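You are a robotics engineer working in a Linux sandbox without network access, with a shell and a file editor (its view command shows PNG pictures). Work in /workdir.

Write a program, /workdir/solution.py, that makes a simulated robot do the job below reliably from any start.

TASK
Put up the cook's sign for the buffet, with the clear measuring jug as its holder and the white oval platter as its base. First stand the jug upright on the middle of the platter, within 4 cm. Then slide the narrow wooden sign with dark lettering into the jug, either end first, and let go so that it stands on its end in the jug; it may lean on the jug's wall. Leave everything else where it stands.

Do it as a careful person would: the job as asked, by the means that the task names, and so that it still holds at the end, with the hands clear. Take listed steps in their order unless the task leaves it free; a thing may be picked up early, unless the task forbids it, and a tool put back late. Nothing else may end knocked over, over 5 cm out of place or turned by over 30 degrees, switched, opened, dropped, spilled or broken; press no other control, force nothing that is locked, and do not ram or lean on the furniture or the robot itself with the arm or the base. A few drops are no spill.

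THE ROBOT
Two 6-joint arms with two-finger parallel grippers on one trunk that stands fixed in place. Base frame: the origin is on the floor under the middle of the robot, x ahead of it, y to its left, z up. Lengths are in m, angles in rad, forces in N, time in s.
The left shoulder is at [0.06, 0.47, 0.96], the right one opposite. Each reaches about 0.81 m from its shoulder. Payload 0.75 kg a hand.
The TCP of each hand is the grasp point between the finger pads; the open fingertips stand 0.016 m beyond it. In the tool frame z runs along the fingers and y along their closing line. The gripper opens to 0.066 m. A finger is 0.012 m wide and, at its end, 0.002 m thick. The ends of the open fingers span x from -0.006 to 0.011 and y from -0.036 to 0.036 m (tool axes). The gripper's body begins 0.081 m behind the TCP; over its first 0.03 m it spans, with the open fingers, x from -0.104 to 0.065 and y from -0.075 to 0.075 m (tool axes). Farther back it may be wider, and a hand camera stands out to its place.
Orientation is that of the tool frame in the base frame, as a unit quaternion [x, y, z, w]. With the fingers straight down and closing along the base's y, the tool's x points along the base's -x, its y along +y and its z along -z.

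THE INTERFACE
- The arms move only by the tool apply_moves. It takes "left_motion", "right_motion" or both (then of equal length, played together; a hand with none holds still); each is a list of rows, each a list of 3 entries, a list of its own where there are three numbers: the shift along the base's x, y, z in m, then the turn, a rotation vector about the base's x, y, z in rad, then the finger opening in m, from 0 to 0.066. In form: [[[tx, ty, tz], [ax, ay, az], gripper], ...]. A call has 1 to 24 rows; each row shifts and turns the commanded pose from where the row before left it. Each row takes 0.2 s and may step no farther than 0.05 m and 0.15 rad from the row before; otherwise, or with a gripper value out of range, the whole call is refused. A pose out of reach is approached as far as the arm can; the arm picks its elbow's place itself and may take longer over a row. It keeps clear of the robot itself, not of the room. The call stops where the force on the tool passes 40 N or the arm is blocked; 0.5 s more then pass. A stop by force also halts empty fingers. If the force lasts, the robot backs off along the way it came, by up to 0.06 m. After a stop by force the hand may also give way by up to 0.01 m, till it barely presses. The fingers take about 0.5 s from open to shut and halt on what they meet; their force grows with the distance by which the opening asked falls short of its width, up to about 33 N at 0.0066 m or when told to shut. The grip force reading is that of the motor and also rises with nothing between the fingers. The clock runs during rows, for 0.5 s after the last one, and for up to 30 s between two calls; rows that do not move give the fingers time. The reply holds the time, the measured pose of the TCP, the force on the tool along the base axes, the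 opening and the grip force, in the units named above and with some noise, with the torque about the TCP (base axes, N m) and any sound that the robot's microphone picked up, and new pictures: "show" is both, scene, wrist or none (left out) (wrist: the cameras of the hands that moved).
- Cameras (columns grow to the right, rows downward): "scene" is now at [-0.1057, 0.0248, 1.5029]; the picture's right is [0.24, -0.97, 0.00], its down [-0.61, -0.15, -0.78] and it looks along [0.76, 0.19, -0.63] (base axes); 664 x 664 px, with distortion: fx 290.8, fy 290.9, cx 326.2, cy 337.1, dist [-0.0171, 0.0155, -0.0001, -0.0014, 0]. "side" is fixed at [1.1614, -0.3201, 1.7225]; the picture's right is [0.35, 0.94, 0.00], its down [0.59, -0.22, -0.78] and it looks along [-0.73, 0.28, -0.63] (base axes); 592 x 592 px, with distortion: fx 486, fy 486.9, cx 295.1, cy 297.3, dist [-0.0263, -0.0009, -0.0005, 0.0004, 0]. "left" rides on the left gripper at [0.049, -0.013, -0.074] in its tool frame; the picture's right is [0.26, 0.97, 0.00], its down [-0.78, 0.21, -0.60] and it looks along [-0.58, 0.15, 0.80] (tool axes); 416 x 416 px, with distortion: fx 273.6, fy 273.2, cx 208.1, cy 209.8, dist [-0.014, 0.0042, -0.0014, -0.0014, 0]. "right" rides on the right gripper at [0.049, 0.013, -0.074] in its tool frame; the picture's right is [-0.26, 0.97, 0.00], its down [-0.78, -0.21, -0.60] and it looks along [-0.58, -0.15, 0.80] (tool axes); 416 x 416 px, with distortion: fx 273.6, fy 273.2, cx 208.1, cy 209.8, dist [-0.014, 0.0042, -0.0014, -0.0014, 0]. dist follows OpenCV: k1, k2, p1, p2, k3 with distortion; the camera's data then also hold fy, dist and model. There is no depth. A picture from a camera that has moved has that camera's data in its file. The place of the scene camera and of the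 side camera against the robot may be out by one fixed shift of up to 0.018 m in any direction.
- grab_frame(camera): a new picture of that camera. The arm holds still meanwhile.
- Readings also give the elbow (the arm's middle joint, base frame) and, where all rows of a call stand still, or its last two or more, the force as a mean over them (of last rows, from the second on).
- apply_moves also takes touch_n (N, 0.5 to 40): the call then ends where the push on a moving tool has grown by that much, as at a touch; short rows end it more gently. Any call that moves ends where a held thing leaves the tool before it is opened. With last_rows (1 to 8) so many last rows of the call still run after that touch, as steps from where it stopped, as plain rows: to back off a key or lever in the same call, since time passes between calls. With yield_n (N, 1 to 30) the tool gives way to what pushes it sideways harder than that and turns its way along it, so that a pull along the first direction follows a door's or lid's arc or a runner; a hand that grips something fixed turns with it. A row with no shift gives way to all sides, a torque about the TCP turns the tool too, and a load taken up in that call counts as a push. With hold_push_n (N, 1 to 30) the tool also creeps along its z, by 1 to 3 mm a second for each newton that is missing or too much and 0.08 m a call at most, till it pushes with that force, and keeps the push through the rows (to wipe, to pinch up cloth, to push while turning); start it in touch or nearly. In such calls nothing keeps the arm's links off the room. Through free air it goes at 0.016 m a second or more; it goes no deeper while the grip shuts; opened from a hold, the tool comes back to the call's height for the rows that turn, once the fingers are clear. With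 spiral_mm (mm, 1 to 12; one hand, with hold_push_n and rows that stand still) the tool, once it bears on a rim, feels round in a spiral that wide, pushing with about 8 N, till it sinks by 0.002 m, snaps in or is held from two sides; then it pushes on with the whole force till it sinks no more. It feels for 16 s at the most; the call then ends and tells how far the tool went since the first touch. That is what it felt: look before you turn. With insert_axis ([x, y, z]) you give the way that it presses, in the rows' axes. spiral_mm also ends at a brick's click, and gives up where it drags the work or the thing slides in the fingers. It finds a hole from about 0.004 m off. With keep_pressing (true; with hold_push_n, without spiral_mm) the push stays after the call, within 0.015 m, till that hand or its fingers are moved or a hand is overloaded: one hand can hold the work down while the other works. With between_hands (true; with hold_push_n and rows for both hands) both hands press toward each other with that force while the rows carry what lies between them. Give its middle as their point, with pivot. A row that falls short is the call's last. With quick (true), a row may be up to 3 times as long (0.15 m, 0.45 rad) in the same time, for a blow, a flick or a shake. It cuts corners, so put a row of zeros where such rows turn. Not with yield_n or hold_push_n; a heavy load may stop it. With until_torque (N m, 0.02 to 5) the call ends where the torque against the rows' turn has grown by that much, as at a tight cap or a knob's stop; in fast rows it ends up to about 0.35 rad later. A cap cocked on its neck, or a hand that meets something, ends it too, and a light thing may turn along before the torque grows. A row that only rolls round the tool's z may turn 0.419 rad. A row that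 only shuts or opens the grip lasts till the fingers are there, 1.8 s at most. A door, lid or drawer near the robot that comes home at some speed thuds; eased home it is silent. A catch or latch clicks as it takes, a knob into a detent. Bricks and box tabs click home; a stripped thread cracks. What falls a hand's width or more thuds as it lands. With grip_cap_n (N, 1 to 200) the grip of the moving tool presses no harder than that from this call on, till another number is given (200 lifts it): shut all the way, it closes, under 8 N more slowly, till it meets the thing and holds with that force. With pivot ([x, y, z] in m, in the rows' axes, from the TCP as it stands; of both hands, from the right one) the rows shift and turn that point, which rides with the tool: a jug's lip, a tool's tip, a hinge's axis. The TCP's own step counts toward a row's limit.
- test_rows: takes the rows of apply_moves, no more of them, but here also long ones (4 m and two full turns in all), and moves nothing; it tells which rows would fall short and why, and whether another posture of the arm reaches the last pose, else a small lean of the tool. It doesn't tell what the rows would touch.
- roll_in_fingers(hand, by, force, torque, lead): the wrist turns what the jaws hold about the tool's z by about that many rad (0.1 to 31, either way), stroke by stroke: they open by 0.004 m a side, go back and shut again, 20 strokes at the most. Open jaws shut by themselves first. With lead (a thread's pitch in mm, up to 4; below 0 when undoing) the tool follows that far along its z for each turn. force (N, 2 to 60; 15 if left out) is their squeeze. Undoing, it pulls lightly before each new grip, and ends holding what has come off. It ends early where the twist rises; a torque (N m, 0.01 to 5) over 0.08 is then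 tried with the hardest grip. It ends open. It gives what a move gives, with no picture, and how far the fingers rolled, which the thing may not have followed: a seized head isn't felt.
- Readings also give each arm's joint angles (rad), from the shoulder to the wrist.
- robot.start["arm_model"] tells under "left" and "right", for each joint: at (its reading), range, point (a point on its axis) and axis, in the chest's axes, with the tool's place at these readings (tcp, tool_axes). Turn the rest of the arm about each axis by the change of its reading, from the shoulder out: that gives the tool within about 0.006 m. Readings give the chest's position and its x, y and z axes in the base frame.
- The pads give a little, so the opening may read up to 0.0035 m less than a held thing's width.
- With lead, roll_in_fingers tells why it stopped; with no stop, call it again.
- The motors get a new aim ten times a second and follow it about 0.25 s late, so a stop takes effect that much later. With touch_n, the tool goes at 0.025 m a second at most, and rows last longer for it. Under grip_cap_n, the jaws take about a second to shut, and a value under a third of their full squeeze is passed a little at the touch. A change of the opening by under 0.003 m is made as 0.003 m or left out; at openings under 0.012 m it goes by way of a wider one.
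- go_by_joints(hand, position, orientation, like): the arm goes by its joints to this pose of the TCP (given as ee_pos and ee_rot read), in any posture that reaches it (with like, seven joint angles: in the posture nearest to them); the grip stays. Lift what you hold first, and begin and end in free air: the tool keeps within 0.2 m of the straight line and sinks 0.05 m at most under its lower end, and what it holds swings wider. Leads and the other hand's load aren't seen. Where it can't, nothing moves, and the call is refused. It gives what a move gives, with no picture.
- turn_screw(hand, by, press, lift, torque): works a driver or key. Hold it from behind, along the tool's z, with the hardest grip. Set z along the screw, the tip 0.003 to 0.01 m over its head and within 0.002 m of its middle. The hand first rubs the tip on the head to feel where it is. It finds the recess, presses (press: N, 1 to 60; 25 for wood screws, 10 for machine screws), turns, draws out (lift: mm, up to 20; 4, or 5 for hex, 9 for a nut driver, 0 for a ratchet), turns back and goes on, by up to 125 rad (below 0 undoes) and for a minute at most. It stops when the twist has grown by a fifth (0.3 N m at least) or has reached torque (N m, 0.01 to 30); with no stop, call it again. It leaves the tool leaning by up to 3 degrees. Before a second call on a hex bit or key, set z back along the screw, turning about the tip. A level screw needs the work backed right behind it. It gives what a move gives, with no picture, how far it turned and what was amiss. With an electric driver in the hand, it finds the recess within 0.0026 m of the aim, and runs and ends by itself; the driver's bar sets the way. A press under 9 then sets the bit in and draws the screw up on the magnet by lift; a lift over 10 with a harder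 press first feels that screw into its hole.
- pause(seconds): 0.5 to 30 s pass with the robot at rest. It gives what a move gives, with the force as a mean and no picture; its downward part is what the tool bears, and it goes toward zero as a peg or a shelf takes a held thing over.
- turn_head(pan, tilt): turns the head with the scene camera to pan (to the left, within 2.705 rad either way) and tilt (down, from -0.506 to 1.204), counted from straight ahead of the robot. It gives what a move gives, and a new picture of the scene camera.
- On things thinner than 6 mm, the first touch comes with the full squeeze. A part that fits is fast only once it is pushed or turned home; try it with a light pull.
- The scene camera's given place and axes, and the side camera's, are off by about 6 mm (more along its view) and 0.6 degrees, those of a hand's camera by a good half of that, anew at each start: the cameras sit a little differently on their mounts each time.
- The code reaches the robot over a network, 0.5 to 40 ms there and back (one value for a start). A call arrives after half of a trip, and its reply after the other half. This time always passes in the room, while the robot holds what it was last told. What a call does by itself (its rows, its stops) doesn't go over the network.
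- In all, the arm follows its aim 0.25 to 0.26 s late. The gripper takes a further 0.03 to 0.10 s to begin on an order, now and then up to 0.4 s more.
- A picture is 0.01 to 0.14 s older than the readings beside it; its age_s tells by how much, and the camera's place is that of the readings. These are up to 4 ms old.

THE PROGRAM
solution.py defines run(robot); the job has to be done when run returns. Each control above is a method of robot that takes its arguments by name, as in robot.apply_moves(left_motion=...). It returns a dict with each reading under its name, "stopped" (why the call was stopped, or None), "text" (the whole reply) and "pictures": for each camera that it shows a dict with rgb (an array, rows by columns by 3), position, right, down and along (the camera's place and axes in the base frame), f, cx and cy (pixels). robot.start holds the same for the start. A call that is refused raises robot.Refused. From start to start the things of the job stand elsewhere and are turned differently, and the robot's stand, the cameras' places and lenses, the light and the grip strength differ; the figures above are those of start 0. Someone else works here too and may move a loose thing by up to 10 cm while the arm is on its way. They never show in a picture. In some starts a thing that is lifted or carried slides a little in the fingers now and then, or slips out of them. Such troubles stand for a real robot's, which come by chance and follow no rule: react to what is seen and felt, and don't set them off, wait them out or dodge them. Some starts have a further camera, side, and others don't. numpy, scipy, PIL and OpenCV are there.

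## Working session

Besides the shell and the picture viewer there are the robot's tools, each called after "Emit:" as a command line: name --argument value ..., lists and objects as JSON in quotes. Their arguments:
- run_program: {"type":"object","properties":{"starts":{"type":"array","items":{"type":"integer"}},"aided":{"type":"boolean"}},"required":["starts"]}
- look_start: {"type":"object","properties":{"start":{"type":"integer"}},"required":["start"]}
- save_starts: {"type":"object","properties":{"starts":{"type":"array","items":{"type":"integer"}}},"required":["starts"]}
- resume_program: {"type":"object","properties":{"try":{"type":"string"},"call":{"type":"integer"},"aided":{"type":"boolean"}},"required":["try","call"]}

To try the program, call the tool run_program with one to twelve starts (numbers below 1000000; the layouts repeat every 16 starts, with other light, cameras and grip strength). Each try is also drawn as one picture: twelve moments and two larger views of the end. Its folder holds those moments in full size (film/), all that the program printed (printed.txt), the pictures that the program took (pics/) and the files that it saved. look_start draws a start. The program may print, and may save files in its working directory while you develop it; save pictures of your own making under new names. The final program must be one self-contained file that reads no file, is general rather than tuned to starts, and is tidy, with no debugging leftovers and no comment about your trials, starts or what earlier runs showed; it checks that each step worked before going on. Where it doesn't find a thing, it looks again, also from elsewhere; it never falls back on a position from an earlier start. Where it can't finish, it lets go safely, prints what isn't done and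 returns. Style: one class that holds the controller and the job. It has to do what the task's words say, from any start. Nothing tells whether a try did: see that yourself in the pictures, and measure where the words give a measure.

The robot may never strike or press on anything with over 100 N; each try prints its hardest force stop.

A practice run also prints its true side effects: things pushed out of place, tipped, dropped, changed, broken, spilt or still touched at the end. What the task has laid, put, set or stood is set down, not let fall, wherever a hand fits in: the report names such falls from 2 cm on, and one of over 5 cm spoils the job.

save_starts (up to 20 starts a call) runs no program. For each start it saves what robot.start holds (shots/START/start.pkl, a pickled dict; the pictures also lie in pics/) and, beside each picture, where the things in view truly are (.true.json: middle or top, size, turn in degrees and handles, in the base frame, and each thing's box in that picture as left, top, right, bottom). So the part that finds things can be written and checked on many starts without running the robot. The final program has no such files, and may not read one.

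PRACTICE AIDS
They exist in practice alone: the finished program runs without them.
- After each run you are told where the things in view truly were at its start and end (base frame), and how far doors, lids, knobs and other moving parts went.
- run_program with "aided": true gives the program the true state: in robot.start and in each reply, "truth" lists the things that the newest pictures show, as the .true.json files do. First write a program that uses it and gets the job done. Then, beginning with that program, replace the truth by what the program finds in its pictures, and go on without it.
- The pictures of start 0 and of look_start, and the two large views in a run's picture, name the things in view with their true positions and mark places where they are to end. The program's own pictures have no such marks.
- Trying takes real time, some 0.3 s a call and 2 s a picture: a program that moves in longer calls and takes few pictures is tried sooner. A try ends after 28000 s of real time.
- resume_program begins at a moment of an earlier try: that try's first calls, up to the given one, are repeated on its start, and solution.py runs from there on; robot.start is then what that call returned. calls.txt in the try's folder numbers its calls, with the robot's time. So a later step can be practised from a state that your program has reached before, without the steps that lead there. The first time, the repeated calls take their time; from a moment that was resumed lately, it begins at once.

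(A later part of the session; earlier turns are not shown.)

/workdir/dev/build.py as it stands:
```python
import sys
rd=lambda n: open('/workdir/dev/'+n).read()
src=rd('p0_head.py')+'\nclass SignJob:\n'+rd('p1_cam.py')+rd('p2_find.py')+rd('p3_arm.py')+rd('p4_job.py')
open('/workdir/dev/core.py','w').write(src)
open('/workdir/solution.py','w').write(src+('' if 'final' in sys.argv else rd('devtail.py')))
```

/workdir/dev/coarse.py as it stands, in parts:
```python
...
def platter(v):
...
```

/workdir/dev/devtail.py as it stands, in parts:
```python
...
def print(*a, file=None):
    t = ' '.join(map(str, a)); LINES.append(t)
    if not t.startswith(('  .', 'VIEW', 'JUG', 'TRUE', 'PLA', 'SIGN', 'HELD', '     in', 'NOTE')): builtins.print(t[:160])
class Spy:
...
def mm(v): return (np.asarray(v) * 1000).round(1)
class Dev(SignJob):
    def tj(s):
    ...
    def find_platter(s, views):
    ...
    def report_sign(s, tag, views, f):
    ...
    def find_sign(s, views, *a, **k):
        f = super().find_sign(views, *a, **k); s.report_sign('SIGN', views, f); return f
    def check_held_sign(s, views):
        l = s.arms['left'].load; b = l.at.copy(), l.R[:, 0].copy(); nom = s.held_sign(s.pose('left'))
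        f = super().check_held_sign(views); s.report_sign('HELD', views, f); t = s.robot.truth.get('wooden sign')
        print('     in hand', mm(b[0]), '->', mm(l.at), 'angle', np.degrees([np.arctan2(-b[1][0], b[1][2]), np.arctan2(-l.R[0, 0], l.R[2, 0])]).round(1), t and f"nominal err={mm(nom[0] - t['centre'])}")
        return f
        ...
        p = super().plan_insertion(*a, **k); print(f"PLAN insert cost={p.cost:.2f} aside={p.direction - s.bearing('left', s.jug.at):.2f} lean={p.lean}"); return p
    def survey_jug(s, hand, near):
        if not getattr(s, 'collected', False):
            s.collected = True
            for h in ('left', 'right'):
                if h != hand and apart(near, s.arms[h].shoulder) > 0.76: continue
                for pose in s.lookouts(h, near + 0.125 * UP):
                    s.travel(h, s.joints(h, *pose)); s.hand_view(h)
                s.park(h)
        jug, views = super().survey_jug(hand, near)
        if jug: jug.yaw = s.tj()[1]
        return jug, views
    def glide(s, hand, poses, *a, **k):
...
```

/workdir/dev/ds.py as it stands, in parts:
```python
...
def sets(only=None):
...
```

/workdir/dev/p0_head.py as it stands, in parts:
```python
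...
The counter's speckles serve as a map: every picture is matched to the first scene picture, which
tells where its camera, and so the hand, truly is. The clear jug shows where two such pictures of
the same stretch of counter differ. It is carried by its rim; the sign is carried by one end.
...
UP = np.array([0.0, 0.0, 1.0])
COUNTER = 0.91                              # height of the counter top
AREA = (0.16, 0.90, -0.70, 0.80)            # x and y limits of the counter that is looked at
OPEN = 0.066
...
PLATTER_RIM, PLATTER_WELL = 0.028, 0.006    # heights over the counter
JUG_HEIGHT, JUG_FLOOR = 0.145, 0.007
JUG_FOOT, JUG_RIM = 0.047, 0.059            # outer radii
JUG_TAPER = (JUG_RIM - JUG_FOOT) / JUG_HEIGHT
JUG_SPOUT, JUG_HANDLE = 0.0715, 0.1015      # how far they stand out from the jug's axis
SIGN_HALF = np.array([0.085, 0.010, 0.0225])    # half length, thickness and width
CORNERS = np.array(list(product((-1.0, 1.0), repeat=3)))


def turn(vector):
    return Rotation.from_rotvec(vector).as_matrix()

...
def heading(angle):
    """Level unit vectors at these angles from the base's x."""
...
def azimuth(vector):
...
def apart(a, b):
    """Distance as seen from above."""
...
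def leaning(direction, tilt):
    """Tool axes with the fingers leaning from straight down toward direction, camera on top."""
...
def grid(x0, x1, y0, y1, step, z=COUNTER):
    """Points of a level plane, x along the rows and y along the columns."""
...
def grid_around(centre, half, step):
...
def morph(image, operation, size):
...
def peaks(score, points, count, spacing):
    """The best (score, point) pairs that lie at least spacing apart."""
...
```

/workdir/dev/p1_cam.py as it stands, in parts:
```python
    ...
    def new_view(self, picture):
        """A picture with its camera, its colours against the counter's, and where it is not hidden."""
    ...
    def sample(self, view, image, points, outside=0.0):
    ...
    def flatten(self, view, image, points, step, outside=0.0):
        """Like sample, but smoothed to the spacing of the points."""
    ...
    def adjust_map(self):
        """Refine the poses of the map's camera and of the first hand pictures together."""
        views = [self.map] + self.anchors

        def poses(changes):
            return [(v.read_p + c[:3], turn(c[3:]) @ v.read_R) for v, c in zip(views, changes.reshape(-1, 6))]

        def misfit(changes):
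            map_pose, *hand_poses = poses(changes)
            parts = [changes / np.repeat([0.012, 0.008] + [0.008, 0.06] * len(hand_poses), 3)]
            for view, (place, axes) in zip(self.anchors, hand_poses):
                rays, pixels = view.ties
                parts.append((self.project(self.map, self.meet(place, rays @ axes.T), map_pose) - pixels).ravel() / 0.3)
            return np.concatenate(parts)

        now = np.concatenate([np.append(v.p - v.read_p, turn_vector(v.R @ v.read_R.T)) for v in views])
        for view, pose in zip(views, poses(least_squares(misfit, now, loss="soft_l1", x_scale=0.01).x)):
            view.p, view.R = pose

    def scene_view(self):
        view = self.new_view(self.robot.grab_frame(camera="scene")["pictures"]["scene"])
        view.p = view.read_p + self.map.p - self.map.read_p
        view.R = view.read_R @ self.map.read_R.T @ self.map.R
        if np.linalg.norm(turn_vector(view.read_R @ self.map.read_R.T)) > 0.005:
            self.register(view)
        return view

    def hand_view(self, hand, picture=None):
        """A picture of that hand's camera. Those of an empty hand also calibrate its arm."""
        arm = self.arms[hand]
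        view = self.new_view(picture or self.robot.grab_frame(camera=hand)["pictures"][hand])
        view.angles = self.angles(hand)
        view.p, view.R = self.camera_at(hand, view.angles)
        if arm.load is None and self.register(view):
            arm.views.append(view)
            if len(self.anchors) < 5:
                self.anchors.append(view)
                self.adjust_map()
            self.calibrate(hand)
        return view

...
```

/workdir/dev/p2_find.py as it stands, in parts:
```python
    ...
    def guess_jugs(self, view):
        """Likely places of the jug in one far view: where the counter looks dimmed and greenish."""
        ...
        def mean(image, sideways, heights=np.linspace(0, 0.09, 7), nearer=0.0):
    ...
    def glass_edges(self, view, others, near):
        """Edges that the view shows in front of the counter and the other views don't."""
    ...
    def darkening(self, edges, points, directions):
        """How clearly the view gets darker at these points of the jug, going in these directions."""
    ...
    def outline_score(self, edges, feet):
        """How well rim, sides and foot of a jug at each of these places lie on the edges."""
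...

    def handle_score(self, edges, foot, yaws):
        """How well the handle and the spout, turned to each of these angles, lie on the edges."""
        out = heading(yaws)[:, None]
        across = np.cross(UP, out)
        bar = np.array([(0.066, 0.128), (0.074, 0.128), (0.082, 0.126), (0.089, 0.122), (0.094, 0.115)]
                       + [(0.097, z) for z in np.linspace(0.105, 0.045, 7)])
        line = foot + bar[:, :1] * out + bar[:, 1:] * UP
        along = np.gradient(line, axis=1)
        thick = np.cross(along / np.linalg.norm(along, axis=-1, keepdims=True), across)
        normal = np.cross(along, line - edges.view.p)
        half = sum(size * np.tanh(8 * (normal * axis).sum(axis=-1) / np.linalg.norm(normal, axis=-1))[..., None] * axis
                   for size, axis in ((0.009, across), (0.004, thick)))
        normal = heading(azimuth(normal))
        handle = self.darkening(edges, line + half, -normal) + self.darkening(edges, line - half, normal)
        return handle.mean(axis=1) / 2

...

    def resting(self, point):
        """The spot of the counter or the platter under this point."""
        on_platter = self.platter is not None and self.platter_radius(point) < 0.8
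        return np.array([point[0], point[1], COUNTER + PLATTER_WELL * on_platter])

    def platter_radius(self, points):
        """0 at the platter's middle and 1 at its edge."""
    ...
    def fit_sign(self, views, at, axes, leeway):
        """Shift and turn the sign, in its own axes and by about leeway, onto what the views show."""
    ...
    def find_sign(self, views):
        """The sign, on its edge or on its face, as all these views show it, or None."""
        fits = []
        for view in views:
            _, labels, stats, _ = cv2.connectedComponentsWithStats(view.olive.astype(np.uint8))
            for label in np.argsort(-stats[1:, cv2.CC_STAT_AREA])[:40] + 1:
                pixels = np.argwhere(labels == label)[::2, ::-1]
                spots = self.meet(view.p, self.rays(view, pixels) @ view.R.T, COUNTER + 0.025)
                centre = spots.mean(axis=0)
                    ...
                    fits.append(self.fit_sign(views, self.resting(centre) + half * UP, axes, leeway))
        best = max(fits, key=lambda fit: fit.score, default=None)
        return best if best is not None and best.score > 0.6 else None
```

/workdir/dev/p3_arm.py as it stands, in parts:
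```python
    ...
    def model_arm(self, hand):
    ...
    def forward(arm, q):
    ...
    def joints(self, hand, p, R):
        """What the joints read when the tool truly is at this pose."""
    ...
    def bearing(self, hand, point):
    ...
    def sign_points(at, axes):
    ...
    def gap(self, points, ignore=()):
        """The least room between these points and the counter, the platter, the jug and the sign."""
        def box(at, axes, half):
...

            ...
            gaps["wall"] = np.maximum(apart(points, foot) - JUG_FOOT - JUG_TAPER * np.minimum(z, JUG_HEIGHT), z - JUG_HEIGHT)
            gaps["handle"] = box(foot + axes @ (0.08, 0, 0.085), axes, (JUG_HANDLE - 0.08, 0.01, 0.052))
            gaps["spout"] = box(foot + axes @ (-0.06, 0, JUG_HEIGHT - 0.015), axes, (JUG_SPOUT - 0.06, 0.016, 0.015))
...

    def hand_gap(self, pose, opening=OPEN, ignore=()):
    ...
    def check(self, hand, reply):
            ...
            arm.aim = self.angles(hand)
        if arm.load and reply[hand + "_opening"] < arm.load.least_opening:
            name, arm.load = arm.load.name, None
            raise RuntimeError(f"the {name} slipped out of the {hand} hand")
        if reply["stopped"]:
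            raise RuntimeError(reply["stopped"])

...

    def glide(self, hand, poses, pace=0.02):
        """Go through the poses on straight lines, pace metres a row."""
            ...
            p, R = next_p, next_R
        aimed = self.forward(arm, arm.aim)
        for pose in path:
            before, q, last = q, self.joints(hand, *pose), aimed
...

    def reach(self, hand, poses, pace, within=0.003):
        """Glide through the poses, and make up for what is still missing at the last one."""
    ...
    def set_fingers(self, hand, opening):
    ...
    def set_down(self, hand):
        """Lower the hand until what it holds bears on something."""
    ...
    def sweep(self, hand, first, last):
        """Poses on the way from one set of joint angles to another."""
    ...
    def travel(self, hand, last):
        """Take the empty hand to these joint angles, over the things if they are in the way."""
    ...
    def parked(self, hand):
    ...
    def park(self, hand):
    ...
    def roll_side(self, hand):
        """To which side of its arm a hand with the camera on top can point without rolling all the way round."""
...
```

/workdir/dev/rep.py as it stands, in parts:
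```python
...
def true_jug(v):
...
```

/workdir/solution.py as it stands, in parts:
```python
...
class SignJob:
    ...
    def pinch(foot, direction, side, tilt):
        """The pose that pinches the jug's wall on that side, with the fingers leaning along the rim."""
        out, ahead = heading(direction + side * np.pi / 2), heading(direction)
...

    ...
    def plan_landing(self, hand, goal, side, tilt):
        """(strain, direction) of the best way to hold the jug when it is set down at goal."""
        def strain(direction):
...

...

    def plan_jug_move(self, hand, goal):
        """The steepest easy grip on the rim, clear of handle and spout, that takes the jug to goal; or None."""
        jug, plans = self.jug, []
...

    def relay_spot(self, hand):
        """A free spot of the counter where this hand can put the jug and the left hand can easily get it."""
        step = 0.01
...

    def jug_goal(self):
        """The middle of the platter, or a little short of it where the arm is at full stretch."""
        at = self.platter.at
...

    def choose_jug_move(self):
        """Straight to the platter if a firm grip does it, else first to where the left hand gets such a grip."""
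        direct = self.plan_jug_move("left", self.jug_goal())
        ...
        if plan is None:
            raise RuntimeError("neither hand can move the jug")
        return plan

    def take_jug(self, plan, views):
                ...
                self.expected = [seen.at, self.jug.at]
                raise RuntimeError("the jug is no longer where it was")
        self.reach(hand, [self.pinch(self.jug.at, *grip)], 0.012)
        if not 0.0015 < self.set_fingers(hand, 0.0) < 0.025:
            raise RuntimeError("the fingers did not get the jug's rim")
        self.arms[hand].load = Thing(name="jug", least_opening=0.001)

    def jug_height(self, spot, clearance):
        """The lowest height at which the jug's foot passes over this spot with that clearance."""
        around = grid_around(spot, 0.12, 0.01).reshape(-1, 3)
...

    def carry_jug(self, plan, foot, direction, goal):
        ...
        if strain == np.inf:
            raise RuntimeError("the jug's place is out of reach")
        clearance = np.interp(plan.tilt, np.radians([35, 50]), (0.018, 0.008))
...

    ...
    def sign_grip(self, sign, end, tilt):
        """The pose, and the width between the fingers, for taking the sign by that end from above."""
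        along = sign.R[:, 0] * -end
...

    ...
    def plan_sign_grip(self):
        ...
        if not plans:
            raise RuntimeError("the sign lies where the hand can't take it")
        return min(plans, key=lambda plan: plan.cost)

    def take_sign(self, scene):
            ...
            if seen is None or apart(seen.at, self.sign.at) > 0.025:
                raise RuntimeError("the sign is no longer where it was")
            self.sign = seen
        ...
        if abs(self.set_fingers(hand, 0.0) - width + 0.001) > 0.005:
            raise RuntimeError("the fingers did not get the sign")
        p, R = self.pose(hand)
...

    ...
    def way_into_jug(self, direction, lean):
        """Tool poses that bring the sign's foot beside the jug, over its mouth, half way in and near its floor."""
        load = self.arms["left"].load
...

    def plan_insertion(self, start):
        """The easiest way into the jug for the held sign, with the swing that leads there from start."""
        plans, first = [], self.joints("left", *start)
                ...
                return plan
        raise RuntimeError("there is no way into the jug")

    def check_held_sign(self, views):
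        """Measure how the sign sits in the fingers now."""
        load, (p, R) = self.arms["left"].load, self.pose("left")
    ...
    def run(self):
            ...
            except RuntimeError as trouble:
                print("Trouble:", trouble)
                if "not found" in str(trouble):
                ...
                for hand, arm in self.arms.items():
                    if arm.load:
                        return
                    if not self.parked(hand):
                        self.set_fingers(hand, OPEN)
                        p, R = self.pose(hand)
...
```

```bash
cd /workdir/dev; mkdir -p old/v2; cp p*.py devtail.py old/v2/
python3 - <<'E'
import re
def sub(path, old, new, count=1):
    s=open(path).read(); assert old in s, (path, old[:60]); open(path,'w').write(s.replace(old,new,count))
def between(path, a, b, new):
    s=open(path).read(); i=s.index(a); j=s.index(b,i) if b else len(s); open(path,'w').write(s[:i]+new+s[j:])

# ---- head
sub('p0_head.py', '''JUG_SPOUT, JUG_HANDLE = 0.0715, 0.1015      # how far they stand out from the jug's axis
''', '''JUG_SPOUT, JUG_HANDLE = 0.0715, 0.1015      # how far they stand out from the jug's axis
HANDLE_HALF = (0.0118, 0.0065)              # half width and thickness of its oval band
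HANDLE_LINE = np.array([(r, 0.136) for r in (0.064, 0.069, 0.074, 0.079)]       # radii and heights along it
                       + [(0.084, 0.134), (0.089, 0.130), (0.0925, 0.124)]
                       + [(0.0935, z) for z in np.linspace(0.115, 0.04, 9)])
YAWS = np.radians(np.arange(0, 360, 3))
''')

# ---- cameras
between('p1_cam.py', '    def scene_view(self):', '    def hand_view(', '''    def scene_view(self):
        view = self.new_view(self.robot.grab_frame(camera="scene")["pictures"]["scene"])
        view.p, view.R = self.map.p, self.map.R
        return view

''')
sub('p1_cam.py', '''            view.p, view.R = pose

''', '''            view.p, view.R = pose
        self.scene.p, self.scene.R = self.map.p, self.map.R

''')

# ---- finding
between('p2_find.py', '    def handle_score(', '    def resting(', '''    def handle_score(self, edges, foot):
        """How well the handle, turned to each of YAWS, lies on the edges."""
        out = heading(YAWS)[:, None]
        line = foot + HANDLE_LINE[:, :1] * out + HANDLE_LINE[:, 1:] * UP
        along, across = np.gradient(line, axis=1), np.cross(UP, out)
        wide = HANDLE_HALF[0] * across
        thick = HANDLE_HALF[1] * np.cross(along / np.linalg.norm(along, axis=-1, keepdims=True), across)
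        normal = np.cross(along, line - edges.view.p)
        a, b = ((normal * axis).sum(axis=-1, keepdims=True) for axis in (wide, thick))
        half, normal = (a * wide + b * thick) / np.hypot(a, b), heading(azimuth(normal))
        return (self.darkening(edges, line + half, -normal) + self.darkening(edges, line - half, normal)).mean(axis=1)

    def spout_score(self, edges, foot):
        """How much better than a round rim the spout, opposite each of YAWS, lies on the edges."""
        aside = np.linspace(-0.42, 0.42, 15)
        out = heading(YAWS[:, None] + np.pi + aside)
        bulge = (JUG_SPOUT - JUG_RIM) * np.exp(-(aside / 0.37) ** 2)

        def fit(radius, flare):
            lip = foot + radius[:, None] * out + JUG_HEIGHT * UP
            normal = heading(azimuth(np.gradient(lip, axis=1)) - np.pi / 2)
            inner_face = ((lip - edges.view.p) * (normal - flare * UP)).sum(axis=-1)
            return (self.darkening(edges, lip, -normal) * np.tanh(inner_face / 0.015)).mean(axis=1)

        return fit(JUG_RIM + bulge, 0.4) - 0.7 * fit(JUG_RIM + 0 * bulge, JUG_TAPER)

    def find_jug(self, view, others, near, half=0.13):
        """The best place within half of near for an upright jug that this view shows and the others don't."""
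        edges = self.glass_edges(view, others, near)
        at, score = near, 0.0
        for size, step in ((half, 0.002), (0.002, 0.0005)):
            feet = grid_around(self.resting(at), size, step).reshape(-1, 3)
            score, at = peaks(self.outline_score(edges, feet), feet, 1, 0)[0]
        return Thing(at=at, score=score, turns=self.handle_score(edges, at) + self.spout_score(edges, at))

''')
between('p2_find.py', '        best = max(fits, key=lambda fit: fit.score, default=None)', None, '''        best = max(fits, key=lambda fit: fit.score, default=None)
        if best is None:
            return None
        slanting = self.fit_sign(views, best.at, best.R, (0.02, 0.02, 0.02, 0.2, 0.2, 0.2))
        if slanting.score > best.score + (0.04 if len(slanting.overlaps) > 1 else 0.12):
            best = slanting
        return best if best.score > 0.6 else None

    def find_standing_sign(self, views):
        """The sign if these views show it on its end in the jug, else None."""
        centre = self.jug.at + (JUG_FLOOR + SIGN_HALF[0]) * UP
        if not any(self.sample(view, view.olive, centre + grid_around(0.04 * UP, 0.04, 0.004)).any() for view in views):
            return None
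        fits = [self.fit_sign(views, centre, turn(yaw * UP) @ turn([0, np.pi / 2, 0]), (0.006, 0.03, 0.03, 1.0, 0.4, 0.4))
                for yaw in np.radians([0, 60, 120])]
        best = max(fits, key=lambda fit: fit.score)
        stands = abs(best.R[2, 0]) > 0.75 and apart(best.at, centre) < 0.04 and abs(best.at[2] - centre[2]) < 0.02
        return best if best.score > 0.5 and stands else None
''')

# ---- arms
sub('p3_arm.py', '''box(foot + axes @ (0.08, 0, 0.085), axes, (JUG_HANDLE - 0.08, 0.01, 0.052))''', '''box(foot + axes @ (0.08, 0, 0.087), axes, (JUG_HANDLE - 0.08, HANDLE_HALF[0], 0.056))''')
sub('p3_arm.py', '''            name, arm.load = arm.load.name, None
''', '''            name, arm.load = arm.load.name, None
            if name == "jug":
                self.expected = [self.pose(hand)[0]]
''')
sub('p3_arm.py', '''        aimed = self.forward(arm, arm.aim)
''', '''        if arm.load:
            arm.load.trail += path
        aimed = self.forward(arm, arm.aim)
''')
E
cat > p4_job.py <<'E'
    # ---------------------------------------------------------------- looking

    def lookout(self, hand, target, aside, least_tilt):
        """Joint angles with which the hand's camera sees the target from above, clear of the fingers; or None."""
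        offset, axes = self.arms[hand].camera

        def pose(tilt):
            R = leaning(self.bearing(hand, target) + self.roll_side(hand) * aside, tilt)
            return target - R @ (axes @ (0, -0.072, 0.24) + offset), R

        cost, tilt = min((self.strain(hand, [pose(tilt)]) + 6 * tilt, tilt) for tilt in np.arange(least_tilt, 1.5, 0.05))
        return self.joints(hand, *pose(tilt)) if cost < np.inf else None

    def search(self, find):
        """What find makes of the scene picture, else of a new one, else of hand pictures from along the counter."""
        found = find([self.scene]) or find([self.scene_view()])
        for hand, y in (("left", 0.3), ("left", 0.05), ("left", 0.55), ("right", -0.1), ("right", -0.4)):
            angles = None if found else self.lookout(hand, np.array([0.5, y, COUNTER + 0.16]), 0.25, 0.6)
            if angles is not None:
                self.park(self.other(hand))
                self.travel(hand, angles)
                found = find([self.hand_view(hand)])
        return found

    def survey_jug(self, hand, near):
        """Look down on this place until the pictures agree on the jug and its handle. Returns it and them."""
        views, jug = [], None
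        for aside, least_tilt in ((0.25, 0.5), (0.6, 0.5), (0.95, 0.5), (0.4, 1.0), (-0.3, 0.5), (-0.7, 0.5)):
            angles = self.lookout(hand, near + 0.125 * UP, aside, least_tilt)
            if angles is None:
                continue
            self.travel(hand, angles)
            view = self.hand_view(hand)
            if view.ties is not None:
                views.append(view)
            if view.ties is None or len(views) < 2:
                continue
            finds = [self.find_jug(v, [o for o in views if o is not v] + [self.map], near) for v in views]
            same = [f for f in finds if f.score > 0.2 and apart(f.at, finds[-1].at) < 0.008]
            if len(same) >= 2:
                turns = np.mean([f.turns for f in same], axis=0)
                jug = Thing(at=np.mean([f.at for f in same], axis=0), yaw=YAWS[turns.argmax()])
                near = jug.at
                if turns.max() > turns[np.cos(YAWS - jug.yaw) < 0.94].max() + 0.4:
                    break
            elif finds[-1].score > 0.25:
                near, jug = finds[-1].at, None
            elif len(views) >= 4 and jug is None:
                break
        return jug, views

    def locate_jug(self):
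        """Survey the places where the jug is expected, and then those where the scene picture hints at it."""
        for near in self.expected + self.guess_jugs(self.scene):
            left, right = (apart(near, self.arms[hand].shoulder) for hand in ("left", "right"))
            hand = "left" if left < max(right, 0.66) else "right"
            self.park(self.other(hand))
            jug, views = self.survey_jug(hand, self.resting(near))
            if jug:
                self.expected = [jug.at]
                return jug, views
        self.expected = []
        raise RuntimeError("no upright jug was found")

    def check_jug_stayed(self):
        """Make sure that the jug's outline has not gone from the scene camera's picture."""
        now = self.scene_view()
        if self.find_jug(self.scene, [now], self.jug.at, 0.004).score > 0.17:
            self.expected = [self.find_jug(now, [self.scene], self.jug.at).at]
            raise RuntimeError("the jug is no longer where it was")

    def look(self):
        """Find the platter, the jug and the sign afresh."""
        self.scene = self.scene_view()
        self.platter = self.search(self.find_platter)
        if self.platter is None:
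            raise RuntimeError("the platter was not found")
        self.sign = self.find_sign([self.scene]) or self.sign
        self.jug, views = self.locate_jug()
        self.platter = self.find_platter([self.scene] + views) or self.platter
        self.sign = self.find_standing_sign([self.scene] + views)
        self.sign_stands = self.sign is not None
        self.sign = self.sign or self.search(self.find_sign)

    # ---------------------------------------------------------------- the jug

    @staticmethod
    def pinch(foot, direction, side, tilt):
        """The pose that pinches the jug's wall on that side, with the fingers leaning along the rim."""
        out, ahead = heading(direction + side * np.pi / 2), heading(direction)
        p = foot + (JUG_RIM - 0.004) * out + (0.004 + 0.011 * tilt) * ahead + (JUG_HEIGHT - 0.044 + 0.037 * tilt) * UP
        return p, leaning(direction, tilt)

    def way_to_rim(self, foot, direction, side, tilt):
        """Poses to start from, to pause at with the fingertips just over the rim, and to pinch in."""
        (p, R), ahead = self.pinch(foot, direction, side, tilt), heading(direction)
        above = p + (0.075 - 0.042 * tilt) * UP - 0.024 * ahead
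        return [(above + 0.03 * UP - 0.04 * ahead, R), (above, R), (p, R)]

    def plan_landing(self, hand, goal, side, tilt):
        """(strain, direction) of the best way to hold the jug when it is set down at goal."""
        def strain(direction):
            p, R = self.pinch(goal, direction, side, tilt)
            return self.strain(hand, [(p + 0.02 * UP, R)] + self.way_to_rim(goal, direction, side, tilt)[1:])

        directions = self.bearing(hand, goal) + side * np.array([0.4, 0.55, 0.25, 0.7, 0.85])
        return min(((strain(direction), direction) for direction in directions), key=lambda choice: choice[0])

    def plan_jug_move(self, hand, goal):
        """The steepest easy grip on the rim, clear of handle and spout, that takes the jug to goal; or None."""
        jug, plans = self.jug, []
        for side, tilt in product((1, -1), np.radians([20, 25, 30, 35, 40, 45, 50, 56, 62])):
            landing, last = self.plan_landing(hand, goal, side, tilt)
            for aside in np.arange(0.2, 1.35, 0.1):
                direction = self.bearing(hand, jug.at) + side * aside
                askew = np.arcsin(abs(np.sin(direction - jug.yaw)))
                if askew > 0.75 or landing == np.inf:
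                    continue
                way = self.way_to_rim(jug.at, direction, side, tilt)
                cost = max(landing, self.strain(hand, way + [(way[-1][0] + 0.02 * UP, way[-1][1])]))
                cost += 4 * tilt ** 2 + 6 * max(0, askew - 0.3) ** 2 + 0.05 * (side != self.roll_side(hand))
                if cost < np.inf and self.hand_gap(way[-1], ignore=["wall"]) > 0.005:
                    plans.append(Thing(cost=cost, hand=hand, goal=goal, direction=direction, side=side, tilt=tilt,
                                       last_yaw=jug.yaw + last - direction))
        return min(plans, key=lambda plan: plan.cost, default=None)

    def relay_spot(self, hand):
        """A free spot of the counter where this hand can put the jug and the left hand can easily get it."""
        step = 0.01
        points = grid(*AREA, step)
        tone = self.flatten(self.map, self.map.tone, points, step, -9.0)
        stone = morph((tone.min(axis=2) > -0.45) & (np.ptp(tone, axis=2) < 0.3), cv2.MORPH_CLOSE, 3)
        room = cv2.distanceTransform(np.pad(stone.astype(np.uint8), 1), cv2.DIST_L2, 5)[1:-1, 1:-1] * step
        from_platter = apart(points, self.platter.at) * (1 - 1 / np.maximum(self.platter_radius(points), 1e-3))
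        cost = np.maximum(apart(points, self.arms["left"].shoulder), 0.57) + 0.1 * apart(points, self.jug.at)
        cost += 1.5 * np.maximum(0, apart(points, self.arms[hand].shoulder) - 0.6)
        cost += 10 * np.maximum(0, 0.08 - room) + 10 * np.maximum(0, 0.07 - from_platter)
        if self.sign:
            from_sign = apart(points[:, :, None], self.sign_points(self.sign.at, self.sign.R)).min(axis=2)
            cost += 5 * np.maximum(0, 0.085 - from_sign) + 0.5 * np.maximum(0, JUG_HANDLE + 0.015 - from_sign)
        return peaks(-cost, points, 1, 0)[0][1]

    def platter_goal(self):
        """The middle of the platter, or a little short of it where the arm is at full stretch."""
        at = self.platter.at
        short = np.clip(apart(at, self.arms["left"].shoulder) - 0.63, 0, 0.015)
        return at - short * heading(self.bearing("left", at))

    def jug_offset(self):
        """How far from the platter's middle the jug stands: by its axis, or by its middle with the handle if more."""
        middle = self.jug.at + (JUG_HANDLE - JUG_SPOUT) / 2 * heading(self.jug.yaw)
        return max(apart(self.jug.at, self.platter.at), apart(middle, self.platter.at))

    def choose_jug_move(self):
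        """Straight to the platter if a firm grip does it, else first to where the left hand gets such a grip."""
        direct = self.plan_jug_move("left", self.platter_goal())
        if direct and (direct.cost < 2.0 or self.platter_radius(self.jug.at) < 1):
            return direct
        relays = []
        for hand in self.arms:
            spot, shoulder = self.relay_spot(hand), self.arms["left"].shoulder
            if apart(spot, shoulder) < apart(self.jug.at, shoulder) - 0.025:
                relays.append(self.plan_jug_move(hand, spot))
        plan = min(filter(None, relays), key=lambda relay: relay.cost, default=direct)
        if plan is None:
            raise RuntimeError("neither hand can move the jug")
        return plan

    def take_jug(self, plan):
        hand, grip = plan.hand, (plan.direction, plan.side, plan.tilt)
        self.park(self.other(hand))
        self.travel(hand, self.joints(hand, *self.way_to_rim(self.jug.at, *grip)[0]))
        self.hand_view(hand)
        _, above, pinch = self.way_to_rim(self.jug.at, *grip)
        self.reach(hand, [above], 0.015, 0.004)
        self.check_jug_stayed()
        self.reach(hand, [pinch], 0.012)
        if not 0.0015 < self.set_fingers(hand, 0.0) < 0.025:
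            raise RuntimeError("the fingers did not get the jug's rim")
        self.arms[hand].load = Thing(name="jug", least_opening=0.001, trail=[pinch])

    def jug_height(self, spot, clearance):
        """The lowest height at which the jug's foot passes over this spot with that clearance."""
        around = grid_around(spot, 0.12, 0.01).reshape(-1, 3)
        radius = self.platter_radius(around)
        around[:, 2] = COUNTER + np.interp(radius, (0.6, 0.97, 1.0, 1.01), (PLATTER_WELL, PLATTER_RIM, PLATTER_RIM, 0))
        if self.sign:
            around = np.vstack([around, self.sign_points(self.sign.at, self.sign.R)])
        return (around[:, 2] - np.maximum(0, apart(around, spot) - JUG_FOOT - 0.02)).max() + clearance

    def carry_jug(self, plan, foot, direction, goal):
        """Take the held jug from over foot to over goal, no higher than it has to be. Returns the hand's direction."""
        strain, last = self.plan_landing(plan.hand, goal, plan.side, plan.tilt)
        if strain == np.inf:
            raise RuntimeError("the jug's place is out of reach")
        clearance = np.interp(plan.tilt, np.radians([35, 50]), (0.018, 0.008))
        poses = []
        for share in np.linspace(0, 1, int(apart(foot, goal) / 0.018) + 2):
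            spot = foot + share * (goal - foot)
            spot[2] = self.jug_height(spot, clearance)
            poses.append(self.pinch(spot, direction + share * (last - direction), plan.side, plan.tilt))
        self.glide(plan.hand, poses[:1], 0.008)
        self.glide(plan.hand, poses[1:], 0.025)
        return last

    def move_jug(self):
        plan = self.choose_jug_move()
        hand, foot, direction = plan.hand, self.jug.at, plan.direction
        self.take_jug(plan)
        if self.platter_radius(plan.goal) > 1:
            direction, foot = self.carry_jug(plan, foot, direction, plan.goal), plan.goal
        else:
            for _ in range(3):
                goal = self.platter_goal() - (JUG_HANDLE - JUG_SPOUT) / 4 * heading(plan.last_yaw)
                if apart(foot, goal) < 0.015:
                    break
                direction, foot = self.carry_jug(plan, foot, direction, goal), goal
                self.platter = self.find_platter([self.scene_view(), self.hand_view(hand)]) or self.platter
        self.jug, self.expected = Thing(at=foot, yaw=plan.last_yaw), [foot]
        way = self.way_to_rim(foot, direction, plan.side, plan.tilt)
        self.reach(hand, [(way[-1][0] + 0.01 * UP, way[-1][1])], 0.008, 0.005)
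        self.put_down(hand)
        self.glide(hand, way[1::-1], 0.015)

    # ---------------------------------------------------------------- the sign

    def sign_grip(self, sign, end, tilt):
        """The pose, and the width between the fingers, for taking the sign by that end from above."""
        along = sign.R[:, 0] * -end
        upright = 1 + np.abs(sign.R[2, 1:]).argmax()
        top = sign.R[:, upright] * np.sign(sign.R[2, upright])
        frame = np.column_stack([-along, np.cross(along, top), top])
        p = sign.at - (SIGN_HALF[0] - 0.016) * along + 0.004 * top
        return (p, frame @ leaning(0.0, -tilt)), 2 * SIGN_HALF[3 - upright]

    def way_to_sign(self, sign, end, tilt):
        (p, R), _ = self.sign_grip(sign, end, tilt)
        return [(p - 0.1 * R[:, 2] + 0.04 * UP, R), (p - 0.06 * R[:, 2], R), (p, R)]

    def plan_sign_grip(self):
        plans = []
        for end, tilt in product((1, -1), np.radians([25, 35, 45])):
            way, width = self.way_to_sign(self.sign, end, tilt), self.sign_grip(self.sign, end, tilt)[1]
            lifted = (way[-1][0] + 0.12 * UP, way[-1][1])
            cost = self.strain("left", way + [lifted]) + 2 * abs(tilt - np.radians(35))
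            for opening in np.arange(OPEN, width + 0.015, -0.007):
                room = min(self.hand_gap(pose, opening, ["sign", "counter"]) for pose in way + [lifted])
                if room > 0 and cost < np.inf:
                    tight = 60 * max(0, 0.012 - min(room, (opening - width) / 2))
                    plans.append(Thing(cost=cost + tight, end=end, tilt=tilt, opening=opening))
        if not plans:
            raise RuntimeError("the sign lies where the hand can't take it")
        return min(plans, key=lambda plan: plan.cost)

    def take_sign(self):
        hand, views = "left", [self.scene]
        self.park("right")
        plan = self.plan_sign_grip()
        for stage in (0, 1):
            pose = self.way_to_sign(self.sign, plan.end, plan.tilt)[stage]
            if stage == 0:
                self.travel(hand, self.joints(hand, *pose))
            else:
                self.reach(hand, [pose], 0.02, 0.005)
            views.append(self.hand_view(hand))
            seen = self.find_sign(views)
            if seen is None or apart(seen.at, self.sign.at) > 0.025:
                raise RuntimeError("the sign is no longer where it was")
            self.sign = seen
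            plan = self.plan_sign_grip()
        _, near, grip = self.way_to_sign(self.sign, plan.end, plan.tilt)
        width = self.sign_grip(self.sign, plan.end, plan.tilt)[1]
        self.arms[hand].opening = plan.opening
        near = ((near[0] + 2 * grip[0]) / 3 + 0.02 * UP, grip[1])
        self.reach(hand, [near], 0.015)
        self.reach(hand, [grip], 0.01)
        if abs(self.set_fingers(hand, 0.0) - width + 0.001) > 0.005:
            raise RuntimeError("the fingers did not get the sign")
        p, R = self.pose(hand)
        self.arms[hand].load = Thing(name="sign", least_opening=width - 0.008, trail=[grip],
                                     at=R.T @ (self.sign.at - p) * (1, 0, 1),
                                     R=grip[1].T @ self.sign.R * (-plan.end, -plan.end, 1))
        self.sign = None
        return grip

    def held_sign(self, pose):
        load = self.arms["left"].load
        return pose[0] + pose[1] @ load.at, pose[1] @ load.R

    def way_into_jug(self, direction, lean):
        """Tool poses that bring the sign's foot beside the jug, over its mouth, half way in and near its floor."""
        load = self.arms["left"].load
        along = load.R[:, 0]
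        foot, tilt = load.at + SIGN_HALF[0] * along, np.arctan2(-along[0], along[2])
        back = -heading(self.bearing("left", self.jug.at))
        stations = ((0.11, JUG_HEIGHT + 0.035, lean), (0, JUG_HEIGHT + 0.025, lean), (0, 0.085, lean / 2),
                    (0, JUG_FLOOR + 0.01, 0))
        poses = []
        for distance, height, slant in stations:
            R = leaning(direction, tilt + slant)
            poses.append((self.jug.at + distance * back + height * UP - R @ foot, R))
        return poses

    def plan_insertion(self, start):
        """The easiest way into the jug for the held sign, with the swing that leads there from start."""
        plans, first = [], self.joints("left", *start)
        for aside, lean in product((-0.55, -0.35, 0.25, 0.4, 0.55, 0.7), (0.0, 0.12, 0.24, 0.36, 0.48)):
            direction = self.bearing("left", self.jug.at) + aside
            way = self.way_into_jug(direction, lean)
            cost = self.strain("left", way) + lean
            if cost < np.inf:
                last = self.joints("left", *way[0])
                plans.append(Thing(cost=cost + 0.3 * np.abs(last - first).max(), direction=direction, lean=lean, last=last))
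        for plan in sorted(plans, key=lambda plan: plan.cost):
            plan.swing = self.sweep("left", first, plan.last)
            if all(min(self.hand_gap(pose, 0.02), self.gap(self.sign_points(*self.held_sign(pose)))) > 0.02 for pose in plan.swing):
                return plan
        raise RuntimeError("there is no way into the jug")

    def check_held_sign(self):
        """Measure how the sign sits in the fingers now."""
        load, (p, R) = self.arms["left"].load, self.pose("left")
        closing = np.abs(load.R[1]) > 0.7
        leeway = np.append(np.where(closing, 0.002, 0.02), np.where(closing, 0.3, 0.01))
        seen = self.fit_sign([self.scene_view(), self.hand_view("left")], *self.held_sign((p, R)), leeway)
        if seen.score > 0.5:
            load.at, load.R = R.T @ (seen.at - p), R.T @ seen.R
        return seen

    def move_sign(self):
        if self.sign is None:
            raise RuntimeError("the sign was not found")
        hand, grip = "left", self.take_sign()
        lifted = (grip[0] + 0.12 * UP, grip[1])
        plan = self.plan_insertion(lifted)
        self.glide(hand, [lifted], 0.015)
        self.glide(hand, plan.swing)
        self.check_held_sign()
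        self.reach(hand, self.way_into_jug(plan.direction, plan.lean)[1:2], 0.02, 0.005)
        self.check_held_sign()
        self.check_jug_stayed()
        self.reach(hand, self.way_into_jug(plan.direction, plan.lean)[1:], 0.012, 0.005)
        at, axes = self.held_sign(self.pose(hand))
        self.put_down(hand)
        self.sign = Thing(at=at, R=axes)
        p, R = self.pose(hand)
        self.glide(hand, [(p - 0.07 * R[:, 2], R)], 0.012)

    # ---------------------------------------------------------------- the job

    def __init__(self, robot):
        self.robot, self.now = robot, robot.start
        self.arms = {hand: self.model_arm(hand) for hand in ("left", "right")}
        self.platter = self.jug = self.sign = None
        self.sign_stands = False
        self.expected, self.anchors = [], []
        self.map = self.scene = self.new_view(robot.start["pictures"]["scene"])
        for hand in self.arms:
            self.hand_view(hand, robot.start["pictures"][hand])

    @staticmethod
    def other(hand):
        return "right" if hand == "left" else "left"

    def put_down(self, hand):
        """Lower what the hand holds until it bears on something, and let go of it."""
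        if self.arms[hand].load:
            self.set_down(hand)
            self.arms[hand].load = None
            self.set_fingers(hand, 0.045 if self.now[hand + "_opening"] < 0.03 else OPEN)

    def take_back(self, hand):
        """Carry what the hand holds back along the way it came."""
        load, p = self.arms[hand].load, self.pose(hand)[0]
        if load:
            nearest = np.argmin([np.linalg.norm(pose[0] - p) for pose in load.trail])
            self.glide(hand, load.trail[nearest:0:-1] + [(load.trail[0][0] + 0.01 * UP, load.trail[0][1])], 0.03)

    def back_off(self, hand):
        """Draw the open hand up and away from whatever it is near."""
        if not self.parked(hand):
            self.arms[hand].load = None
            self.set_fingers(hand, max(0.045, self.arms[hand].opening))
            p, R = self.pose(hand)
            self.glide(hand, [(p + 0.05 * UP - 0.04 * heading(self.bearing(hand, p)), R)])

    def clear_hand(self, hand):
        self.park(hand)
        if self.arms[hand].opening < OPEN:
            self.set_fingers(hand, OPEN)

    def attempt(self, action, *arguments):
        """Do it, and tell whether it went without trouble."""
        try:
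            action(*arguments)
        except (RuntimeError, self.robot.Refused) as trouble:
            print("Trouble:", trouble)
            return False
        return True

    def step(self):
        """Look, note what is still to do, and do the first of it."""
        self.look()
        self.to_do = [task for task, done in (("the jug is not on the middle of the platter", self.jug_offset() < 0.031),
                                              ("the sign does not stand in the jug", self.sign_stands)) if not done]
        if self.sign_stands:
            self.finished = True
        elif self.jug_offset() >= 0.031:
            self.move_jug()
        else:
            self.move_sign()

    def run(self):
        self.finished, self.to_do = False, ["nothing has been moved"]
        for _ in range(10):
            remedies = [] if self.attempt(self.step) else [self.take_back, self.put_down, self.back_off]
            for remedy, hand in product(remedies + [self.clear_hand], self.arms):
                self.attempt(remedy, hand)
            if self.finished:
                break
        print("Not done: " + "; ".join(self.to_do) if self.to_do else "Done.")


def run(robot):
    SignJob(robot).run()
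E
python3 - <<'E'
def sub(path, old, new, count=1):
    s=open(path).read(); assert old in s, (path, old[:60]); open(path,'w').write(s.replace(old,new,count))
def between(path, a, b, new):
    s=open(path).read(); i=s.index(a); j=s.index(b,i) if b else len(s); open(path,'w').write(s[:i]+new+s[j:])
between('devtail.py','    def survey_jug(','    def glide(','''    def survey_jug(s, hand, near):
        jug, views = super().survey_jug(hand, near); t = s.tj()
        print('SURVEY', hand, near[:2], [v.n for v in views], jug and f"{jug.at[:2]} yaw={np.degrees(jug.yaw):.0f}", jug and t and f"err={mm(jug.at - t[0])[:2]} {(np.degrees(jug.yaw - t[1]) + 180) % 360 - 180:.0f}")
        return jug, views
    def check_jug_stayed(s):
        print('NOTE stayed?'); super().check_jug_stayed()
    def find_standing_sign(s, views):
        f = super().find_standing_sign(views); s.report_sign('SIGN standing', views, f); return f
    def look(s):
        super().look(); print(f"NOTE look offset={s.jug_offset():.3f} stands={s.sign_stands} t={s.now['time']}")
''')
sub('devtail.py','''    def check_held_sign(s, views):''','''    def check_held_sign(s):''')
sub('devtail.py','''f = super().check_held_sign(views); s.report_sign('HELD', views, f)''','''f = super().check_held_sign(); s.report_sign('HELD', [], f)''')
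sub('devtail.py',"""'     in', 'NOTE')""","""'     in', 'NOTE', 'SURVEY')""")
E
python3 build.py; python3 -c "
import ast;ast.parse(open('/workdir/solution.py').read())"; cat > t21.py <<'E'
from ds import *
for k,i,job,g in sets(['008_start3','009_start7','009_start10']):
    at,y=true_jug(g[0]); vs=g[:2]
    f=[job.find_jug(v,[o for o in vs if o is not v]+[job.map],at) for v in vs]; t=np.mean([x.turns for x in f],axis=0); yaw=YAWS[t.argmax()]
    print(k,[round(x.score,2) for x in f],np.degrees(yaw-y).round()%360,t.max().round(2),(t.max()-t[np.cos(YAWS-yaw)<.94].max()).round(2))
E
python3 t21.py
```

```text
008_start3 [0.47, 0.33] 359.0 1.46 1.38
009_start10 [0.45, 0.42] 1.0 1.24 1.13
009_start10 [0.3, 0.44] 0.0 0.99 0.96
009_start7 [0.4, 0.28] 3.0 0.85 0.72
```

Emit:
run_program --starts '[3,7,10,0]' --aided true

```text
start 3: the program ran to its end; ended at 315 s after 213 calls; force stops 0; side effects: none; picture: runs/010_start3/film.png
truly, at the start (base frame, m): measuring jug middle [0.47, -0.159, 0.982], turned -131.0 degrees; serving platter middle [0.68, 0.285, 0.924], turned -86.0 degrees; wooden sign middle [0.448, 0.137, 0.932], turned 93.0 degrees
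truly, at the end (base frame, m): measuring jug middle [0.67, 0.277, 0.989], turned -71.0 degrees; serving platter middle [0.68, 0.285, 0.924], turned -86.0 degrees; wooden sign middle [0.666, 0.29, 1.005], turned -66.0 degrees
truly, parts that move: dial turns from 0 (shut) to 355 (open) degrees: 0 at the start, 0 to 0 on the way, 0 at the end; top linen unit drawer slides from 0 (shut) to 495 (open) mm: 0 at the start, 0 to 0 on the way, 0 at the end; second linen unit drawer slides from 0 (shut) to 495 (open) mm: 0 at the start, 0 to 0 on the way, 0 at the end; tongs lock ring slides from 0 (shut) to 13 (open) mm: -0 at the start, -0 to -0 on the way, -0 at the end; pan unit drawer slides from 0 (shut) to 495 (open) mm: 0 at the start, 0 to 0 on the way, 0 at the end; heat dial turns from 0 (shut) to 220 (open) degrees: 40 at the start, 40 to 40 on the way, 40 at the end
CHOSE right [ 0.45 -0.04  0.91] 25
Trouble: the jug is no longer where it was
CHOSE right [ 0.45 -0.04  0.91] 25
Trouble: the jug is no longer where it was
CHOSE right [ 0.45 -0.04  0.91] 25
Trouble: the jug is no longer where it was
CHOSE right [ 0.45 -0.04  0.91] 20
CHOSE left [0.48 0.33 0.91] 35
Trouble: the jug is no longer where it was
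CHOSE left [0.49 0.33 0.91] 35
Trouble: the jug is no longer where it was
CHOSE left [0.48 0.33 0.91] 35
CHOSE left [0.663 0.288 0.916] 35
Done.
cpu 64.16679498

start 7: the program ran to its end; ended at 197 s after 131 calls; force stops 0; side effects: none; picture: runs/010_start7/film.png
truly, at the start (base frame, m): measuring jug middle [0.574, 0.002, 0.982], turned 42.0 degrees; serving platter middle [0.604, 0.323, 0.924], turned 81.0 degrees; wooden sign middle [0.381, 0.374, 0.932], turned 81.0 degrees; dial middle [0.67, -0.41, 0.958], turned to 0.0 degrees (shut 0.0, open 355.0); kitchen timer middle [0.67, -0.41, 0.927], turned -105.0 degrees
truly, at the end (base frame, m): measuring jug middle [0.616, 0.326, 0.989], turned 110.0 degrees; serving platter middle [0.604, 0.323, 0.924], turned 81.0 degrees; wooden sign middle [0.617, 0.311, 1.005], turned 123.0 degrees; dial middle [0.67, -0.41, 0.958], turned to 0.0 degrees (shut 0.0, open 355.0); kitchen timer middle [0.67, -0.41, 0.927], turned -105.0 degrees
truly, parts that move: dial turns from 0 (shut) to 355 (open) degrees: 0 at the start, 0 to 0 on the way, 0 at the end; pan unit drawer slides from 0 (shut) to 495 (open) mm: 0 at the start, 0 to 0 on the way, 0 at the end; tongs lock ring slides from 0 (shut) to 13 (open) mm: -0 at the start, -0 to -0 on the way, -0 at the end; top linen unit drawer slides from 0 (shut) to 495 (open) mm: 0 at the start, 0 to 0 on the way, 0 at the end; ketchup bottle flip lid turns from 0 (shut) to 150 (open) degrees: -0 at the start, -0 to -0 on the way, -0 at the end; heat dial turns from 0 (shut) to 220 (open) degrees: 40 at the start, 40 to 40 on the way, 40 at the end
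CHOSE right [0.41 0.02 0.91] 50
Trouble: the jug is no longer where it was
CHOSE right [0.41 0.02 0.91] 50
CHOSE left [0.604 0.328 0.916] 20
Done.
cpu 41.749607160000004

start 10: the program ran to its end; ended at 200 s after 134 calls; force stops 0; side effects: none; picture: runs/010_start10/film.png
truly, at the start (base frame, m): measuring jug middle [0.422, -0.227, 0.982], turned -121.0 degrees; serving platter middle [0.639, 0.208, 0.924], turned -91.0 degrees; wooden sign middle [0.475, 0.119, 0.932], turned 84.0 degrees; dial middle [0.67, -0.51, 0.958], turned to 0.0 degrees (shut 0.0, open 355.0); kitchen timer middle [0.67, -0.51, 0.927], turned -105.0 degrees
truly, at the end (base frame, m): measuring jug middle [0.643, 0.195, 0.989], turned -78.0 degrees; serving platter middle [0.639, 0.208, 0.924], turned -91.0 degrees; wooden sign middle [0.49, 0.128, 0.92], turned 97.0 degrees; dial middle [0.67, -0.51, 0.958], turned to 0.0 degrees (shut 0.0, open 355.0); kitchen timer middle [0.67, -0.51, 0.927], turned -105.0 degrees
truly, parts that move: dial turns from 0 (shut) to 355 (open) degrees: 0 at the start, 0 to 0 on the way, 0 at the end; top linen unit drawer slides from 0 (shut) to 495 (open) mm: 0 at the start, 0 to 0 on the way, 0 at the end; pan unit drawer slides from 0 (shut) to 495 (open) mm: 0 at the start, 0 to 0 on the way, 0 at the end; tongs lock ring slides from 0 (shut) to 13 (open) mm: -0 at the start, -0 to -0 on the way, -0 at the end; heat dial turns from 0 (shut) to 220 (open) degrees: 40 at the start, 40 to 40 on the way, 40 at the end
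CHOSE right [ 0.39 -0.02  0.91] 20
CHOSE left [0.633 0.209 0.916] 35
Trouble: the sign lies where the hand can't take it
Trouble: the sign lies where the hand can't take it
Trouble: the sign lies where the hand can't take it
Trouble: the sign lies where the hand can't take it
Trouble: the sign lies where the hand can't take it
Trouble: the sign lies where the hand can't take it
Trouble: the sign lies where the hand can't take it
Trouble: the sign lies where the hand can't take it
Not done: the sign does not stand in the jug
cpu 42.546648137000005

start 0: the program ran to its end; ended at 253 s after 184 calls; force stops 0; side effects: none; picture: runs/010_start0/film.png
truly, at the start (base frame, m): measuring jug middle [0.527, -0.018, 0.982], turned -97.0 degrees; serving platter middle [0.62, 0.32, 0.924], turned -90.0 degrees; wooden sign middle [0.429, 0.228, 0.932], turned 113.0 degrees; dial middle [0.67, -0.41, 0.958], turned to 0.0 degrees (shut 0.0, open 355.0); kitchen timer middle [0.67, -0.41, 0.927], turned -105.0 degrees
truly, at the end (base frame, m): measuring jug middle [0.527, -0.018, 0.982], turned -97.0 degrees; serving platter middle [0.62, 0.32, 0.924], turned -90.0 degrees; wooden sign middle [0.429, 0.228, 0.932], turned 113.0 degrees; dial middle [0.67, -0.41, 0.958], turned to 0.0 degrees (shut 0.0, open 355.0); kitchen timer middle [0.67, -0.41, 0.927], turned -105.0 degrees
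truly, parts that move: dial turns from 0 (shut) to 355 (open) degrees: 0 at the start, 0 to 0 on the way, 0 at the end; pan unit drawer slides from 0 (shut) to 495 (open) mm: 0 at the start, 0 to 0 on the way, 0 at the end; top linen unit drawer slides from 0 (shut) to 495 (open) mm: 0 at the start, 0 to 0 on the way, 0 at the end; ketchup bottle flip lid turns from 0 (shut) to 150 (open) degrees: -0 at the start, -0 to -0 on the way, -0 at the end; tongs lock ring slides from 0 (shut) to 13 (open) mm: -0 at the start, -0 to -0 on the way, -0 at the end
CHOSE right [0.41 0.02 0.91] 40
Trouble: the jug is no longer where it was
CHOSE right [0.41 0.02 0.91] 40
Trouble: the jug is no longer where it was
CHOSE right [0.41 0.02 0.91] 40
Trouble: the jug is no longer where it was
CHOSE right [0.41 0.02 0.91] 40
Trouble: the jug is no longer where it was
CHOSE right [0.41 0.02 0.91] 40
Trouble: the jug is no longer where it was
CHOSE right [0.41 0.02 0.91] 40
Trouble: the jug is no longer where it was
CHOSE right [0.41 0.02 0.91] 40
Trouble: the jug is no longer where it was
CHOSE right [0.41 0.02 0.91] 40
Trouble: the jug is no longer where it was
CHOSE right [0.41 0.02 0.91] 40
Trouble: the jug is no longer where it was
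CHOSE right [0.41 0.02 0.91] 40
Trouble: the jug is no longer where it was
Not done: the jug is not on the middle of the platter; the sign does not stand in the jug
cpu 56.928900375999994
```

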